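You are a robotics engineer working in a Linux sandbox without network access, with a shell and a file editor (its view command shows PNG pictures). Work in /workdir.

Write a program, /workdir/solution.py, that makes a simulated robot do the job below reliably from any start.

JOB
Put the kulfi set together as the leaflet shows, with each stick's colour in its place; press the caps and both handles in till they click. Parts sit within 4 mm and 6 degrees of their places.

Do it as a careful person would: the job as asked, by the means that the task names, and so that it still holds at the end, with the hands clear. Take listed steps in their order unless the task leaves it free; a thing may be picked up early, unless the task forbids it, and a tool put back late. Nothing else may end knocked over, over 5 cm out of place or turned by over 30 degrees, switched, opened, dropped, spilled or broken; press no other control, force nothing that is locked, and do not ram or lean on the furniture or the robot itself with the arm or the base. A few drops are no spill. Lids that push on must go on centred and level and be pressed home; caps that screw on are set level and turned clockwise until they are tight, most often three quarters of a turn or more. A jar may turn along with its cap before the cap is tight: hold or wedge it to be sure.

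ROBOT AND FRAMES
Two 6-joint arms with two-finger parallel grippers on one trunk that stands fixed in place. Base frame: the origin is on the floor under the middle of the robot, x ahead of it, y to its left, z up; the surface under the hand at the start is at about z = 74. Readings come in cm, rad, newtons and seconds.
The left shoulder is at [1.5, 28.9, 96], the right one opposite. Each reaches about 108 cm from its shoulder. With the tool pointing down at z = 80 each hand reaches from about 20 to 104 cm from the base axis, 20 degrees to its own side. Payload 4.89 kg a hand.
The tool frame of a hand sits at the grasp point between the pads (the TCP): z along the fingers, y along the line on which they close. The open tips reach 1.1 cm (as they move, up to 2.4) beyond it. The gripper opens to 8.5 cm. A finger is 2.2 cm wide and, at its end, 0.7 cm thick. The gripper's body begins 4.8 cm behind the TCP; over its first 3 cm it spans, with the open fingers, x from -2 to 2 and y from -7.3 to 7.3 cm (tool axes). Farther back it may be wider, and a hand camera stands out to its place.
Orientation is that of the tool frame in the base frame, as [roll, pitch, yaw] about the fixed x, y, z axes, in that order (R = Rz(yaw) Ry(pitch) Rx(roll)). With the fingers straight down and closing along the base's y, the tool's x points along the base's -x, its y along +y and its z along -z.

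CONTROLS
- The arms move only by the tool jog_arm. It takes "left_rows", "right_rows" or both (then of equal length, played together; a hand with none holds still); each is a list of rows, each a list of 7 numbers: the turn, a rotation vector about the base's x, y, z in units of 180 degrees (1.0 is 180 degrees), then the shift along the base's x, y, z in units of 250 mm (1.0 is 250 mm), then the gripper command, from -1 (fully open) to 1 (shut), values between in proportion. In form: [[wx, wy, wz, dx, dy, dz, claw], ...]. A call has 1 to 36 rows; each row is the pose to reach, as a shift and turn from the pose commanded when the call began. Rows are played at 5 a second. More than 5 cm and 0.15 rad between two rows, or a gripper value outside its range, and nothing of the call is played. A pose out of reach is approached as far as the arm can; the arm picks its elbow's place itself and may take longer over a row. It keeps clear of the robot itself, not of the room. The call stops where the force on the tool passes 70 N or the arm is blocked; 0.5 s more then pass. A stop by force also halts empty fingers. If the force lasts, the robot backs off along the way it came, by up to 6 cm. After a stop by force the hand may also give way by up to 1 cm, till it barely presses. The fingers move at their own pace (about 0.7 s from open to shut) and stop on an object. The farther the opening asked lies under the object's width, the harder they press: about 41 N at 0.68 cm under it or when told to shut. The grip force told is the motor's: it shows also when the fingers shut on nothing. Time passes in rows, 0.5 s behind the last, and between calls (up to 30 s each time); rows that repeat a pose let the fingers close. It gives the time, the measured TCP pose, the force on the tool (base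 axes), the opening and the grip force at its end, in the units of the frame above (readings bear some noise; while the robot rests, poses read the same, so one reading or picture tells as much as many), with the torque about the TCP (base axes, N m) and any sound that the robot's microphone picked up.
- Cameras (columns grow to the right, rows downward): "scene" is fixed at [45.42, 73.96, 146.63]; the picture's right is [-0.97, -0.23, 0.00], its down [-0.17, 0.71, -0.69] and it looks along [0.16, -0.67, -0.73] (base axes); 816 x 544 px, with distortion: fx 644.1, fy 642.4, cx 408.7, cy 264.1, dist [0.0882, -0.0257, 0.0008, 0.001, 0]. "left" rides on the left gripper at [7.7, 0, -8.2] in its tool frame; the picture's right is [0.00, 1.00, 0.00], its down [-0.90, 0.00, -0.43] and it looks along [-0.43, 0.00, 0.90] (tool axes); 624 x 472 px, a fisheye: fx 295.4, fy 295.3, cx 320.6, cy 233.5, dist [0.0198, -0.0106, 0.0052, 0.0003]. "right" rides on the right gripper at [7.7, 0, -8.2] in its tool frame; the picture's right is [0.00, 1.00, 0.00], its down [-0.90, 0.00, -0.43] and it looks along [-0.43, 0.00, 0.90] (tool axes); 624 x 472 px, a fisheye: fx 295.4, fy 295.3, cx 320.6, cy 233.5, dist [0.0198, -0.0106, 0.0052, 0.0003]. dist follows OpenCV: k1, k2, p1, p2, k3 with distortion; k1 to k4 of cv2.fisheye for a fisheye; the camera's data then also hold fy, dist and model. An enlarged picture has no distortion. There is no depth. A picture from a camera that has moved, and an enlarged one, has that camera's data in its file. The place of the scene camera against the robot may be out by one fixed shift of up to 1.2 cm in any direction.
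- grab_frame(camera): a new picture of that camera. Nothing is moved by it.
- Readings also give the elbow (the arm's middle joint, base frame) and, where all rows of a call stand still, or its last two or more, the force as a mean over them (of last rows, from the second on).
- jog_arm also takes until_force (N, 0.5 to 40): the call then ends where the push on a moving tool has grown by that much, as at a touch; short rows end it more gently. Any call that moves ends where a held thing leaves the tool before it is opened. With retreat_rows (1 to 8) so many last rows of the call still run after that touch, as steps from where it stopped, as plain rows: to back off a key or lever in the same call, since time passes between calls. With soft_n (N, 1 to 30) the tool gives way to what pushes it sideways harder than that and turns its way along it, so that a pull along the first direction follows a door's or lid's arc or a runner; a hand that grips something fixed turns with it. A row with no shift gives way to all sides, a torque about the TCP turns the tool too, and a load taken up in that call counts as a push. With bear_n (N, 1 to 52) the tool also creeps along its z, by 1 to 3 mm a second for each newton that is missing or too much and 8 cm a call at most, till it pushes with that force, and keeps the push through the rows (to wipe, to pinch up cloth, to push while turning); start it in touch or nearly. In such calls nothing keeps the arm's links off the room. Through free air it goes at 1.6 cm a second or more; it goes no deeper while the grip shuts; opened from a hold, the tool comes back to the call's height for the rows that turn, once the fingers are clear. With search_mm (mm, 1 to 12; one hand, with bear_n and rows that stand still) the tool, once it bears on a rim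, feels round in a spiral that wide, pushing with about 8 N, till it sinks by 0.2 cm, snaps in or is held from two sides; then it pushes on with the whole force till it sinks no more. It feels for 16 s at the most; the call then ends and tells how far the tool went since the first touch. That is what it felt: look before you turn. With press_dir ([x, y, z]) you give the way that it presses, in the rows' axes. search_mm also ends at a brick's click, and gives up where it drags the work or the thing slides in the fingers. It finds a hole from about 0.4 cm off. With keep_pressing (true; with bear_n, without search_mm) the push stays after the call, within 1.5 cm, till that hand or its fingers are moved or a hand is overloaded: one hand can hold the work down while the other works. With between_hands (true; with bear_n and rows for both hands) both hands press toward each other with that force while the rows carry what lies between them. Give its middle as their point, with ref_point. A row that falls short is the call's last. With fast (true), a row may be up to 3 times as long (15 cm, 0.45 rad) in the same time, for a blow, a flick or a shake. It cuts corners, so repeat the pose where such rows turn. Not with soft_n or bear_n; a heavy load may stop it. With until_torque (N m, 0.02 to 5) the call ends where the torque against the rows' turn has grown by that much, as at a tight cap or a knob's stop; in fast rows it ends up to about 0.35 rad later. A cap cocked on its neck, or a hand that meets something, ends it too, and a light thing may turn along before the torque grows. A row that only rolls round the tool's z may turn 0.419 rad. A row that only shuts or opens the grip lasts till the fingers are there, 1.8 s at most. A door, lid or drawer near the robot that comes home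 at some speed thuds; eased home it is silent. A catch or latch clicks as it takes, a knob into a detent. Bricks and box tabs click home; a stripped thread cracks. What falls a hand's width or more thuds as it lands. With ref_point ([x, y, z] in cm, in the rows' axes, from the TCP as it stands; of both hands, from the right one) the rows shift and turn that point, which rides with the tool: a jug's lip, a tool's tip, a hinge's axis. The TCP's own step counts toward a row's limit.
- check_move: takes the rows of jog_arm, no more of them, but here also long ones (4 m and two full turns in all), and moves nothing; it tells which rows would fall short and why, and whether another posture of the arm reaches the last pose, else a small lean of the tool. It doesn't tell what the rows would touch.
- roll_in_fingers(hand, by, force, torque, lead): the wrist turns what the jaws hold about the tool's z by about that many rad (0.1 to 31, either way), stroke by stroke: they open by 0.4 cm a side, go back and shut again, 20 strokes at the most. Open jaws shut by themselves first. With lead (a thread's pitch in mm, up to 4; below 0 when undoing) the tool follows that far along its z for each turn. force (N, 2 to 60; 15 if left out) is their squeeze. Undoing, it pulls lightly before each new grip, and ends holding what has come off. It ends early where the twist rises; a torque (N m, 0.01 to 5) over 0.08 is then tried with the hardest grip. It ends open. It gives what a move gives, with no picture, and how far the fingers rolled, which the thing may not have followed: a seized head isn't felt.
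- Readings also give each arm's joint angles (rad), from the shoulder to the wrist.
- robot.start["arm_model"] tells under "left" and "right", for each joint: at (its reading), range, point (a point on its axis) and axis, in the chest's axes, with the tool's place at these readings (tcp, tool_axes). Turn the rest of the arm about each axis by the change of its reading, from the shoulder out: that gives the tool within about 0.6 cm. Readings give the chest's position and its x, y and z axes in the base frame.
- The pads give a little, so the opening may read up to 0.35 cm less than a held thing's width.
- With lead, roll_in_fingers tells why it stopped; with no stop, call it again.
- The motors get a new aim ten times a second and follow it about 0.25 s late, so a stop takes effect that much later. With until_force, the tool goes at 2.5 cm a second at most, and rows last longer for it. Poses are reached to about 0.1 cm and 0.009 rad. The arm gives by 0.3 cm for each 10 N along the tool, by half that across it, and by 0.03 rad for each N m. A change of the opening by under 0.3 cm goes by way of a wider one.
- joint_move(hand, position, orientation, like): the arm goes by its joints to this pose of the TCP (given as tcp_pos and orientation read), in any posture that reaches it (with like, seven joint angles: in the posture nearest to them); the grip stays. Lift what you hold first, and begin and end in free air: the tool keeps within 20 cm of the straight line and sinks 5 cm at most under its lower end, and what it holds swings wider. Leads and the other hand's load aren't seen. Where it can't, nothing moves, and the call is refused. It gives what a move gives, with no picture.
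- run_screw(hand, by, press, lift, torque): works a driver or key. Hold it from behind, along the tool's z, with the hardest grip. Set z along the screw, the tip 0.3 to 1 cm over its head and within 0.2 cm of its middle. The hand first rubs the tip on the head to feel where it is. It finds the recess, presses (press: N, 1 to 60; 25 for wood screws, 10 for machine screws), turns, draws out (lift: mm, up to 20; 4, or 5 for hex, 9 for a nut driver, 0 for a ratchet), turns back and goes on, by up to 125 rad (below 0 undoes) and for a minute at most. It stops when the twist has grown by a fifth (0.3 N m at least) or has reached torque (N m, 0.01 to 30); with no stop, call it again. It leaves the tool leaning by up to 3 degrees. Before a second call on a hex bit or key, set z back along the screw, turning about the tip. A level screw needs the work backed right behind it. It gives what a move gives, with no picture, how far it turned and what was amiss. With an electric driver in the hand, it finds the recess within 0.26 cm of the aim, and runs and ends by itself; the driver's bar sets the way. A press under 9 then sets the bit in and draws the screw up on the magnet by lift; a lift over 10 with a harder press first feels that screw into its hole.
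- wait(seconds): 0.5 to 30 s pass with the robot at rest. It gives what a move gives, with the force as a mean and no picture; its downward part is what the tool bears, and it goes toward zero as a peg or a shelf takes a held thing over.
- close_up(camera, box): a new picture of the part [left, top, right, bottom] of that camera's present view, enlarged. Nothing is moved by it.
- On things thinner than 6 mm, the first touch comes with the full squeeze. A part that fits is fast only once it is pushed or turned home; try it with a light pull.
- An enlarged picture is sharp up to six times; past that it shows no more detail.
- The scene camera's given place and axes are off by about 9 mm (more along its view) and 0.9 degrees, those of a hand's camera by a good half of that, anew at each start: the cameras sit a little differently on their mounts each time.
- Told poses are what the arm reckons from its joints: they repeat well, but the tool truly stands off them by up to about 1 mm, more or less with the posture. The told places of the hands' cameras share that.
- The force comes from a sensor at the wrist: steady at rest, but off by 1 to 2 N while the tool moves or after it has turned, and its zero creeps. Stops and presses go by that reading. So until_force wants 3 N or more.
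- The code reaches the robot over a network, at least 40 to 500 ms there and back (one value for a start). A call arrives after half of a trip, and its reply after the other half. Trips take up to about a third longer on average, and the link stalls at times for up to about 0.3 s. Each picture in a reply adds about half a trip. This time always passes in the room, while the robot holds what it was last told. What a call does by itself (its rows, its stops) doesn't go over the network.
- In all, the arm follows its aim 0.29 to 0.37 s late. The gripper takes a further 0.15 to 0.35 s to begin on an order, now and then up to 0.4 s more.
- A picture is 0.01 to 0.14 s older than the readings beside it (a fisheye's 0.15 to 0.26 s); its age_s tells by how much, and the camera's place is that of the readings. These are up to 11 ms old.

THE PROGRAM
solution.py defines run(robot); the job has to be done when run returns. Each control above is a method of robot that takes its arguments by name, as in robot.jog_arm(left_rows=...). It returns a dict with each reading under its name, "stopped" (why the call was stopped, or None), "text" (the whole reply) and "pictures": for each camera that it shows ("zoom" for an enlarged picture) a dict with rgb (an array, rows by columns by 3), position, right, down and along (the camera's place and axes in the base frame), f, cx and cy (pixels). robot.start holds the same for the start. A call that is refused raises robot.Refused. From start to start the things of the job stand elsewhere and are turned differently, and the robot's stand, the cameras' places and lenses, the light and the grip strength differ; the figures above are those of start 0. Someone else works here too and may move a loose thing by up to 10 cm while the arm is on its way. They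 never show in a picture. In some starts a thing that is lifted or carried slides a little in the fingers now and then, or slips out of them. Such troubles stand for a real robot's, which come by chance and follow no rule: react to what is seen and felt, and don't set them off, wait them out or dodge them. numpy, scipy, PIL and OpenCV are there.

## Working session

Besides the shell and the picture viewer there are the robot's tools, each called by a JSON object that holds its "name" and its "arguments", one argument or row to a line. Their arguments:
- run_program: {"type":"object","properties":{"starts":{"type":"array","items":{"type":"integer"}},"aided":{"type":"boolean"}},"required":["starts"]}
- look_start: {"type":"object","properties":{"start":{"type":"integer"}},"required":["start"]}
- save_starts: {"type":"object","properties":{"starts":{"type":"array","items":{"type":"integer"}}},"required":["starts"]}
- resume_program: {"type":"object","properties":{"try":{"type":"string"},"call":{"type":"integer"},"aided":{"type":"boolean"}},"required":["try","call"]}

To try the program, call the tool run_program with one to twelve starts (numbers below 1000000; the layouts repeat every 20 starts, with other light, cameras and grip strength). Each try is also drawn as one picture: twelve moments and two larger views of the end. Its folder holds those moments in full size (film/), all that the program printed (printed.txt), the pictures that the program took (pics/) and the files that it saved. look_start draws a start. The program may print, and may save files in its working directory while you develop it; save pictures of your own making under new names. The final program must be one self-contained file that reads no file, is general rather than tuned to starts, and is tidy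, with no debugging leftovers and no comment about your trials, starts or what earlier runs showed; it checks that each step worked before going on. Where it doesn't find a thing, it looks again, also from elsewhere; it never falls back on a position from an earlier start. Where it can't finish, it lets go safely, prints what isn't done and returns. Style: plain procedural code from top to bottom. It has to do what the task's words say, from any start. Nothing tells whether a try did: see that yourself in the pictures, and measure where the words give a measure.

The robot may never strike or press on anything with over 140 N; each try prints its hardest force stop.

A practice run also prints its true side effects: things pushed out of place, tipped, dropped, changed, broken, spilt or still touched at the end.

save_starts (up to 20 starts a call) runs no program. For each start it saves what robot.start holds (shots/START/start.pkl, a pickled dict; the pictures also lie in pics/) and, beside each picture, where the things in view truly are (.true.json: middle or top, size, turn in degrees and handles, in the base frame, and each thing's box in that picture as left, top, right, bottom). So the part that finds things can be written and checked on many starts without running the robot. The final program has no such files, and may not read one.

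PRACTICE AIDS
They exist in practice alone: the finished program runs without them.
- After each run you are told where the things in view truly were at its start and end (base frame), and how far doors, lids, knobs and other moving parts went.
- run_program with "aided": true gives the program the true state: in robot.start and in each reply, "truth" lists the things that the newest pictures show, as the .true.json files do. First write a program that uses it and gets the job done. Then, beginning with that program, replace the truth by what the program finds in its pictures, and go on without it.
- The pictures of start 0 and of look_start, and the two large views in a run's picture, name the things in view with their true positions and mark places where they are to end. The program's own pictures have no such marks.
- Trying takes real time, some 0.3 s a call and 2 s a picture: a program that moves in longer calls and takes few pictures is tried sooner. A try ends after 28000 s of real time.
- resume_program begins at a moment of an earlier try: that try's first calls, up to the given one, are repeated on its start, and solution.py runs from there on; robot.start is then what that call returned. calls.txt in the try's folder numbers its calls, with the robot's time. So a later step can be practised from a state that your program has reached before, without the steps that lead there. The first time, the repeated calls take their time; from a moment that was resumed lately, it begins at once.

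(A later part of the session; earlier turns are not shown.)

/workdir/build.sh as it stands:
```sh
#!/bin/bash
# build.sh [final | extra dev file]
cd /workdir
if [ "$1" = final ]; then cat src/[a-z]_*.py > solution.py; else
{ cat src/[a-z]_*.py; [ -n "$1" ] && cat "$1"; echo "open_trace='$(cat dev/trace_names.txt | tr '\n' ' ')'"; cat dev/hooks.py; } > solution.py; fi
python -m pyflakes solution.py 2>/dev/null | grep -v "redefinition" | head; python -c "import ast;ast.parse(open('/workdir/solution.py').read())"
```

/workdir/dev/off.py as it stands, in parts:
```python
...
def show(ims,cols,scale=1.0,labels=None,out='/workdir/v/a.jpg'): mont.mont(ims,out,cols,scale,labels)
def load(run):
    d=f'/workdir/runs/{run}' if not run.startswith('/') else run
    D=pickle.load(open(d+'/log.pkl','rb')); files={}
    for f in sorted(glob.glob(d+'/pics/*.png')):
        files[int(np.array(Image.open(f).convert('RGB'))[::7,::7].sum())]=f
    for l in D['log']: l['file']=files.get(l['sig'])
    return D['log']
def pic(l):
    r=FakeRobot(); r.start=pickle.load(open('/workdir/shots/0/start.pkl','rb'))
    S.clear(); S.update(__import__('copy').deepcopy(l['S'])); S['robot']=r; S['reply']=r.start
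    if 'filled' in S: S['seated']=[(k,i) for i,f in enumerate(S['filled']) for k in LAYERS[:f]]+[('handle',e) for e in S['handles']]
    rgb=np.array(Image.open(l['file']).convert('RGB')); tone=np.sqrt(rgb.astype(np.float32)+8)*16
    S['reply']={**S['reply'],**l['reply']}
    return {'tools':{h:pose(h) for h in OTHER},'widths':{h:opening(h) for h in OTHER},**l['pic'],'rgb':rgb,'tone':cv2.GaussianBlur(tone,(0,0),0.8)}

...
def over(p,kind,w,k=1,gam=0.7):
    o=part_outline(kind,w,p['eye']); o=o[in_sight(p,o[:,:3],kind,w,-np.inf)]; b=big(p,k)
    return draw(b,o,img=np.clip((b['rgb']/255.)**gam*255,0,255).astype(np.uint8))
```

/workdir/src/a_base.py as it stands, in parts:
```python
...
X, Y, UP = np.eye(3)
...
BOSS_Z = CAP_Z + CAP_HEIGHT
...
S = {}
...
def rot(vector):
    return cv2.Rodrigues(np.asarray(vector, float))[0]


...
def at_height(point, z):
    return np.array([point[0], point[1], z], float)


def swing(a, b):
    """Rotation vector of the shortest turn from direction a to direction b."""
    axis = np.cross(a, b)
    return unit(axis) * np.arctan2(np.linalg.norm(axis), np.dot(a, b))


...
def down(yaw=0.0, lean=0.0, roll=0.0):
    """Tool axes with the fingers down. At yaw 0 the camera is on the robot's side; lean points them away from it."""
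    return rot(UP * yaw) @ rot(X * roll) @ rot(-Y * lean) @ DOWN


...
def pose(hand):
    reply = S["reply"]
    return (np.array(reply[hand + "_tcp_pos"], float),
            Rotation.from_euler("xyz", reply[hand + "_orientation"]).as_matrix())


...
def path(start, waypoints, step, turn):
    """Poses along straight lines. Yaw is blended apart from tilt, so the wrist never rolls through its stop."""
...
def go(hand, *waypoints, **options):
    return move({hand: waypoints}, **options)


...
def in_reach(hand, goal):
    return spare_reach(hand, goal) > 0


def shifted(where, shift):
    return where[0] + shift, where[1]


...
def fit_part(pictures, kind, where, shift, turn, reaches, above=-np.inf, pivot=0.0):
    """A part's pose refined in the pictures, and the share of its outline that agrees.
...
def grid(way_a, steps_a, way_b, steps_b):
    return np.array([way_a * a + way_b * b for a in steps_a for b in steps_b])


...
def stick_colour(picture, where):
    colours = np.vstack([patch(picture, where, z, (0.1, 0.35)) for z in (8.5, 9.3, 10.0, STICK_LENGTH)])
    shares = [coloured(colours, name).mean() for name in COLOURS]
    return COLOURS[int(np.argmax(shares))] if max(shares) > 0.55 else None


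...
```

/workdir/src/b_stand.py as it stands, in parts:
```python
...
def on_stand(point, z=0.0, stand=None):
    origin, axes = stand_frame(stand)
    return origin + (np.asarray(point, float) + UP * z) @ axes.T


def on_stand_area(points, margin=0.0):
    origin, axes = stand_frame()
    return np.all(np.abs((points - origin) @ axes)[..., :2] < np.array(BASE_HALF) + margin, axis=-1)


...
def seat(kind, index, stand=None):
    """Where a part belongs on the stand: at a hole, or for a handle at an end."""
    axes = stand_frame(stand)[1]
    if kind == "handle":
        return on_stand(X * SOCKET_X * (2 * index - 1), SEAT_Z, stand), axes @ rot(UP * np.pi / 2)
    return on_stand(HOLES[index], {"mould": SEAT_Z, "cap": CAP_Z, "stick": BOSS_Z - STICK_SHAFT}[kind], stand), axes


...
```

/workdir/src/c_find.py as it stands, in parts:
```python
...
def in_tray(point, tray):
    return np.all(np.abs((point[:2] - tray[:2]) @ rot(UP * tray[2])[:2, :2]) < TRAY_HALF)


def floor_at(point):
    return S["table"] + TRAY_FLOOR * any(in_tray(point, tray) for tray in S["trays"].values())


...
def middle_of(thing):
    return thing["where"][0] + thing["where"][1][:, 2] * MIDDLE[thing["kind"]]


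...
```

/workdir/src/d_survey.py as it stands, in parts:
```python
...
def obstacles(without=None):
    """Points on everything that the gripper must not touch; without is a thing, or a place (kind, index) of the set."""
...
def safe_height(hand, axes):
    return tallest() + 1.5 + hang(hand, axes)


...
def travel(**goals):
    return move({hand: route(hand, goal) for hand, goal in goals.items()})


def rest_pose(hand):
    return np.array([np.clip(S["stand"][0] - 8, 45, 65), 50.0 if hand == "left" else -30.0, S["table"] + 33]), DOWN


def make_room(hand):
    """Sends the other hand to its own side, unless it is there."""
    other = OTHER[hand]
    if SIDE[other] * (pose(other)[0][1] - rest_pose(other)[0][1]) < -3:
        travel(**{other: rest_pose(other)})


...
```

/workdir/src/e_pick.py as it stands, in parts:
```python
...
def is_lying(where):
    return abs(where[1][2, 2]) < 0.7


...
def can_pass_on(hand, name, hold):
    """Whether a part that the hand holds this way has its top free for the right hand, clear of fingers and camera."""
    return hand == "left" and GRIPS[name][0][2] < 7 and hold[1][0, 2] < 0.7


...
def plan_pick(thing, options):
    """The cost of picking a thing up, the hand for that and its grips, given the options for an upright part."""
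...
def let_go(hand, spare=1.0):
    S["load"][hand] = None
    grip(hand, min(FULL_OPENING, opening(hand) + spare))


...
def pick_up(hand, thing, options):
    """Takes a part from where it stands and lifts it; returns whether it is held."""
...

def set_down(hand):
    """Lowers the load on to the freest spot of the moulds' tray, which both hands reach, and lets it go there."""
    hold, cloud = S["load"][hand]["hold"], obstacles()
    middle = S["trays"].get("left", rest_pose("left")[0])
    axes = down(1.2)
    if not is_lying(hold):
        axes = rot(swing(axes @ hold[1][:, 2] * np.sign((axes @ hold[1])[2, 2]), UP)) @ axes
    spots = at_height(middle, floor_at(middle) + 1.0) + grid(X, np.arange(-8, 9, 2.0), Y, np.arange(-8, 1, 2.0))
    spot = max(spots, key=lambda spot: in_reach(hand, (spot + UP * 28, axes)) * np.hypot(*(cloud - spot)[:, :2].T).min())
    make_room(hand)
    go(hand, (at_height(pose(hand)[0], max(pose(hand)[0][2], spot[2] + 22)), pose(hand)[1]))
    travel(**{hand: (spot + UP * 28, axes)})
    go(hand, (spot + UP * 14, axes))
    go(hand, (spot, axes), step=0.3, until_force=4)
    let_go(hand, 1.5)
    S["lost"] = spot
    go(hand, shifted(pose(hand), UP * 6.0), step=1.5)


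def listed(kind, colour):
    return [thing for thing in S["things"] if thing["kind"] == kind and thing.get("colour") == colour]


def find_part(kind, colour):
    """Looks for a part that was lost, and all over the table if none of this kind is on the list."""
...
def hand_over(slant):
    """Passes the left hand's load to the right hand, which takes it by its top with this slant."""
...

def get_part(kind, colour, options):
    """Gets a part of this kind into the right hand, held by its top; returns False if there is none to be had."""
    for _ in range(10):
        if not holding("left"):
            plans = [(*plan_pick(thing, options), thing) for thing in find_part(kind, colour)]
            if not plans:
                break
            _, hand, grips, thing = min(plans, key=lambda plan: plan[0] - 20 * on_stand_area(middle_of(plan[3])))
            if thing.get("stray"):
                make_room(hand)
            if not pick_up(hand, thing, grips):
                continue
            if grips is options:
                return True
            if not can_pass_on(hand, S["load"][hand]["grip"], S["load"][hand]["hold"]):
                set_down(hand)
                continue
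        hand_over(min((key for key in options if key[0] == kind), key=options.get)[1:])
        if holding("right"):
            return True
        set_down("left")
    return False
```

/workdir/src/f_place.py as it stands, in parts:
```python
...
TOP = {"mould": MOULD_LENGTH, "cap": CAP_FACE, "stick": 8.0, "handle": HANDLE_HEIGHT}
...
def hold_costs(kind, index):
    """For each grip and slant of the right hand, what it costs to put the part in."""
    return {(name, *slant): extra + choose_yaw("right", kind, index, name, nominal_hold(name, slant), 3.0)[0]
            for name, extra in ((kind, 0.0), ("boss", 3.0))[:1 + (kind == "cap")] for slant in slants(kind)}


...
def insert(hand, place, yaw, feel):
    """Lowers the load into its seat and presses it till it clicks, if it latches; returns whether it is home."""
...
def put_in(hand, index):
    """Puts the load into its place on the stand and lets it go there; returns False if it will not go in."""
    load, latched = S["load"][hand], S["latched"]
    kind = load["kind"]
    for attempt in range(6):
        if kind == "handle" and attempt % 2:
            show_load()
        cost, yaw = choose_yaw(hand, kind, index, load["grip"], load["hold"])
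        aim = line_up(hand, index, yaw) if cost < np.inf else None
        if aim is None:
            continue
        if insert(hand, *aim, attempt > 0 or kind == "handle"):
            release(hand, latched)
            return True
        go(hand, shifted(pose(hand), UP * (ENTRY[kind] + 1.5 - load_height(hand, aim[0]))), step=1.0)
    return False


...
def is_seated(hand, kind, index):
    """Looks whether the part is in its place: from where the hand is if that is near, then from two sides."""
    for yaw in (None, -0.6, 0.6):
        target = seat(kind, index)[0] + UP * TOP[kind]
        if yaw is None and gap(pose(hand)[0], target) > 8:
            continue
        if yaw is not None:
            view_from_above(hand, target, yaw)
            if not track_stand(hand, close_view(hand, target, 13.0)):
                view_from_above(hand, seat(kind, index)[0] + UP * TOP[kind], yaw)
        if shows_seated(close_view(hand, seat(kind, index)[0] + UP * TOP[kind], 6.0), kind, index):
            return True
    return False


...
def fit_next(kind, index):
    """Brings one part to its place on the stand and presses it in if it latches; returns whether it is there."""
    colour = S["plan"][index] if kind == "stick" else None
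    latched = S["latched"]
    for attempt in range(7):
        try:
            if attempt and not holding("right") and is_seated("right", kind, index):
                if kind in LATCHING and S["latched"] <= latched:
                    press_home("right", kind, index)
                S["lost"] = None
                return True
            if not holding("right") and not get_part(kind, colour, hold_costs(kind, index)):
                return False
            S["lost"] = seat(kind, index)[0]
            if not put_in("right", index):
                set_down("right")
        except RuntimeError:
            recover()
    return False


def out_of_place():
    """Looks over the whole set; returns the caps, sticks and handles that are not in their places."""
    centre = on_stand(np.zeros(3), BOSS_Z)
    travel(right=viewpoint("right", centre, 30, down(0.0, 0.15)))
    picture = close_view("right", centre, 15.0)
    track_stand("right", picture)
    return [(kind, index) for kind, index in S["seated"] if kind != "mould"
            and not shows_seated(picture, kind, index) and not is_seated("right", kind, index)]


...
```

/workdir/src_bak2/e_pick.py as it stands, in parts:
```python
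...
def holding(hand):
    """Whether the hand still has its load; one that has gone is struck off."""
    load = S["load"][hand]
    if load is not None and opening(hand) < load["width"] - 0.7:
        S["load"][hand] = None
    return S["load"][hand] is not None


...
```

View /workdir/v/a.jpg

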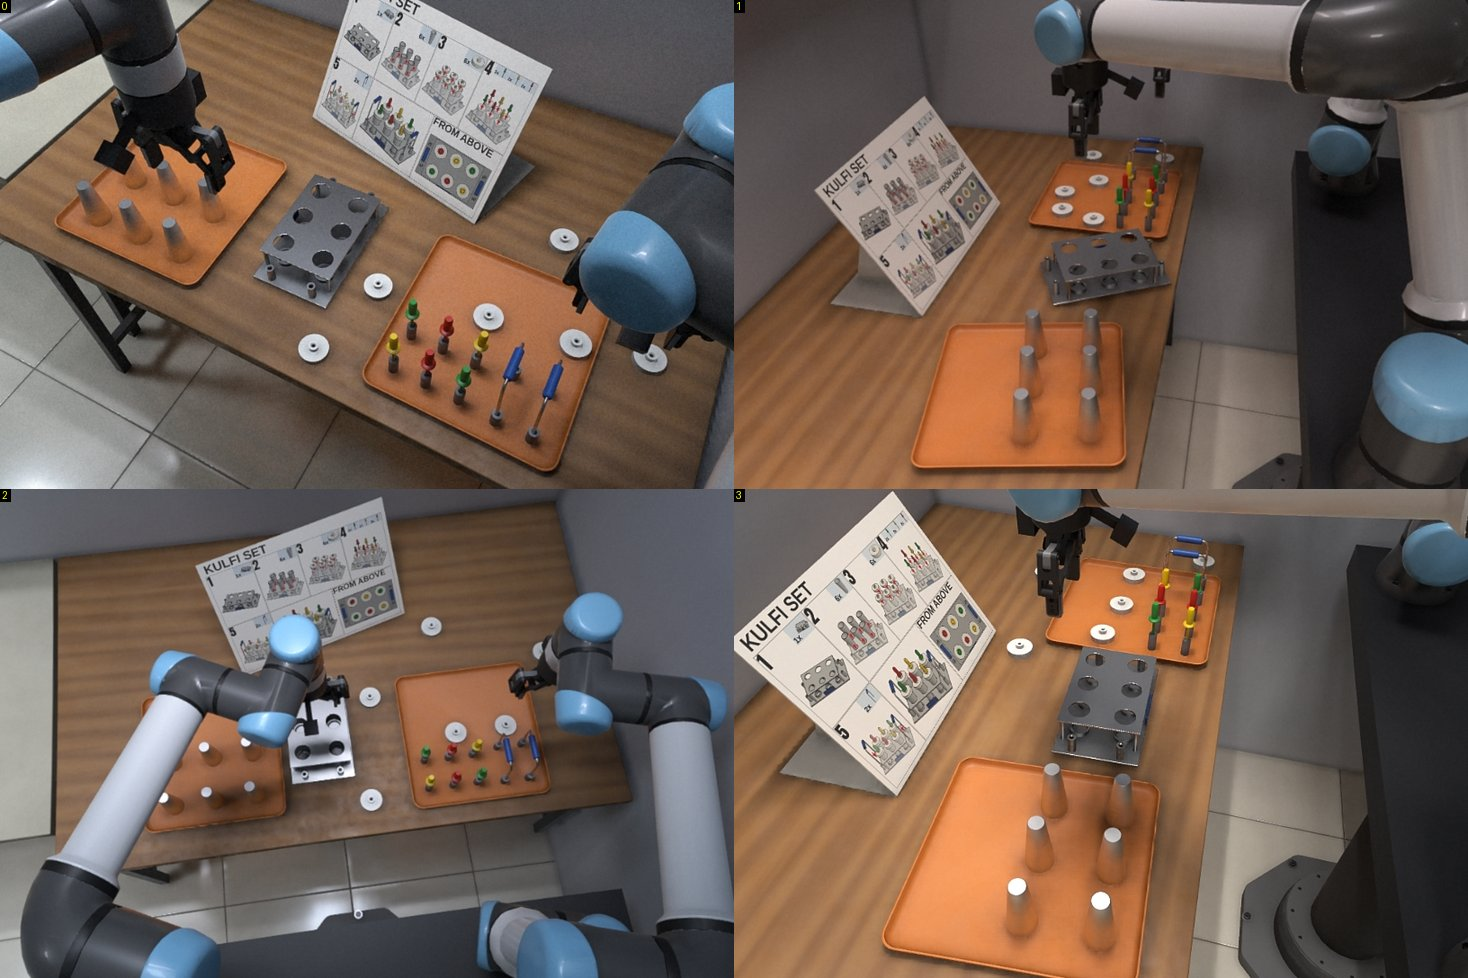

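```bash
cd /workdir; python - <<'E'
import sys; sys.path.insert(0,'dev')
from off import *
L=load('019_start10'); ims=[]
for n in (150,154,156,158):
    p=pic(L[n]); kind,index='stick',3
    where=seat(kind,index); above=S['table']+BOSS_Z
    seen,share=fit_part([p],kind,where,(0.3,0.3,0.2),(0.02,0.02,0),(0.4,0.25,0.15,0.1),above,TOP[kind])
    off=seen[0]-where[0]+(seen[1][:,2]-UP)*TOP[kind]
    print(n,share,off,stick_colour(p,seen),S['plan'][index],S['stand'])
    ims.append(over(p,kind,where))
show(ims,2,0.9)
E
```

```text
150 0.1690140813589096 [-0.187  0.237 -0.023] green green [71.628  2.499 -1.554]
154 0.19567885994911194 [0.082 0.004 0.002] green green [71.559  2.549 -1.551]
156 0.16995319724082947 [ 0.044 -0.005 -0.008] green green [71.569  2.591 -1.549]
158 0.36121153831481934 [0.167 0.253 0.056] green green [71.588  2.586 -1.55 ]
```

View /workdir/v/a.jpg

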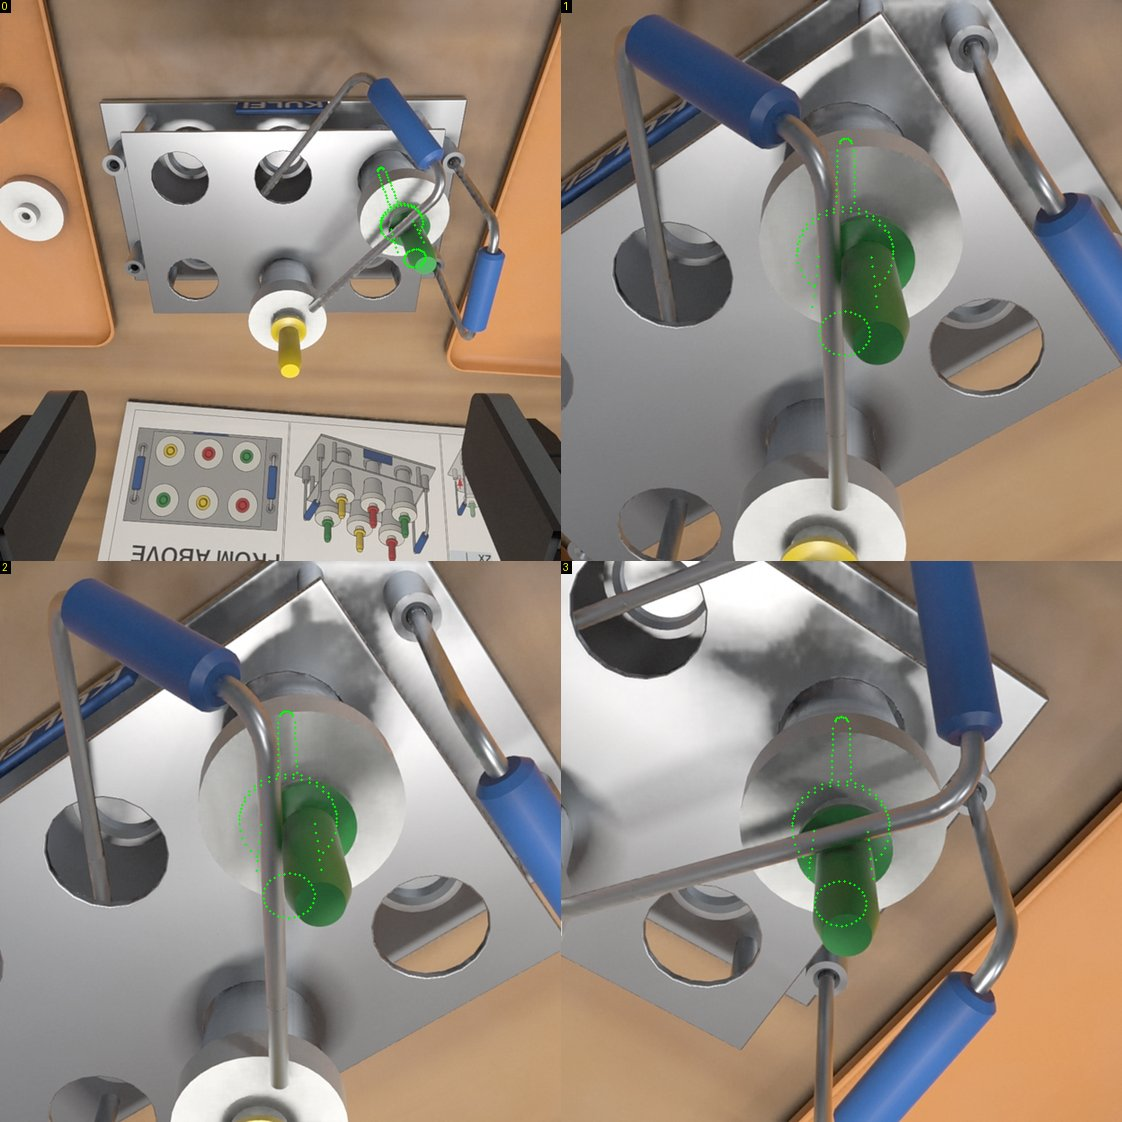

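```bash
cd /workdir; cat dev/ed.py; cp -r src src_bak3; python - <<'E'
import sys; sys.path.insert(0,'dev')
from ed import *
s=open('src/e_pick.py').read()
a=s.index('def set_down(hand):'); b=s.index('def listed(kind')
s=s[:a]+'''def set_down(hand):
    """Lowers the load on to a free spot that both hands reach, best on the moulds' tray, and lets it go there."""
    hold, cloud = S["load"][hand]["hold"], obstacles()
    tray = S["trays"].get("left", rest_pose("left")[0])
    axes = down(1.2)
    if not is_lying(hold):
        axes = rot(swing(axes @ hold[1][:, 2] * np.sign((axes @ hold[1])[2, 2]), UP)) @ axes
    spots = [at_height(spot, floor_at(spot) + 1.0)
             for spot in grid(X, tray[0] + np.arange(-10, 9, 2.0), Y, np.arange(-8, tray[1], 2.0))]
    height = safe_height(hand, axes)
    spot = max(spots, key=lambda spot: min(9.0, np.hypot(*(cloud - spot)[:, :2].T).min()) + 2 * in_tray(spot, tray)
               + 20 * (in_reach(hand, (spot, axes)) and in_reach(hand, (at_height(spot, height), axes))))
    make_room(hand)
    go(hand, (at_height(pose(hand)[0], max(pose(hand)[0][2], height)), pose(hand)[1]))
    travel(**{hand: (at_height(spot, height), axes)})
    go(hand, (spot, axes), step=0.3, until_force=4)
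    let_go(hand, 1.5)
    S["lost"] = spot
    go(hand, shifted(pose(hand), UP * 6.0), step=1.5)


'''+s[b:]
a=s.index('def get_part(kind')
s=s[:a]+'''def get_part(kind, colour, options):
    """Gets a part of this kind into the right hand, held by its top; returns False if there is none to be had."""
    for _ in range(20):
        hand = "right" if holding("right") else "left"
        load = S["load"][hand]
        if load is None:
            plans = [(*plan_pick(thing, options), thing) for thing in find_part(kind, colour)]
            if not plans:
                break
            _, hand, grips, thing = min(plans, key=lambda plan: plan[0] - 20 * on_stand_area(middle_of(plan[3])))
            if hand == "right" or thing.get("stray"):
                make_room(hand)
            pick_up(hand, thing, grips)
        elif hand == "right" and any(load["grip"] == key[0] for key in options):
            return True
        elif can_pass_on(hand, load["grip"], load["hold"]):
            hand_over(min((key for key in options if key[0] == kind), key=options.get)[1:])
            if holding("left"):
                set_down("left")
        else:
            set_down(hand)
    return False
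'''
open('src/e_pick.py','w').write(s)
s=open('src/f_place.py').read()
s=s.replace('''            if not holding("right") and not get_part(kind, colour, hold_costs(kind, index)):''','''            if not get_part(kind, colour, hold_costs(kind, index)):''')
s=s.replace('''    kind = load["kind"]
    for attempt in range(6):
''','''    kind = load["kind"]
    make_room("right")
    for attempt in range(6):
''')
s=s.replace('''    """Looks whether the part is in its place: from where the hand is if that is near, then from two sides."""
''','''    """Looks whether the part is in its place: from where the hand is if that is near, then from two sides."""
    make_room(hand)
''')
s=s.replace('''    centre = on_stand(np.zeros(3), BOSS_Z)
    travel(right''','''    centre = on_stand(np.zeros(3), BOSS_Z)
    make_room("right")
    travel(right''')
open('src/f_place.py','w').write(s)
E
python dev/lint.py; ./build.sh
```

```text
def sub(p,old,new):
    p='/workdir/src/'+p; s=open(p).read(); assert old in s,(p,old[:70]); open(p,'w').write(s.replace(old,new))
def between(p,a,b,new):
    p='/workdir/src/'+p; s=open(p).read(); i=s.index(a); j=s.index(b,i) if b else len(s); open(p,'w').write(s[:i]+new+s[j:])
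A,B,C,D,E,F='a_base.py','b_stand.py','c_find.py','d_survey.py','e_pick.py','f_place.py'
unused globals ['WIRE_RADIUS']
lines 2000 longest 135
```

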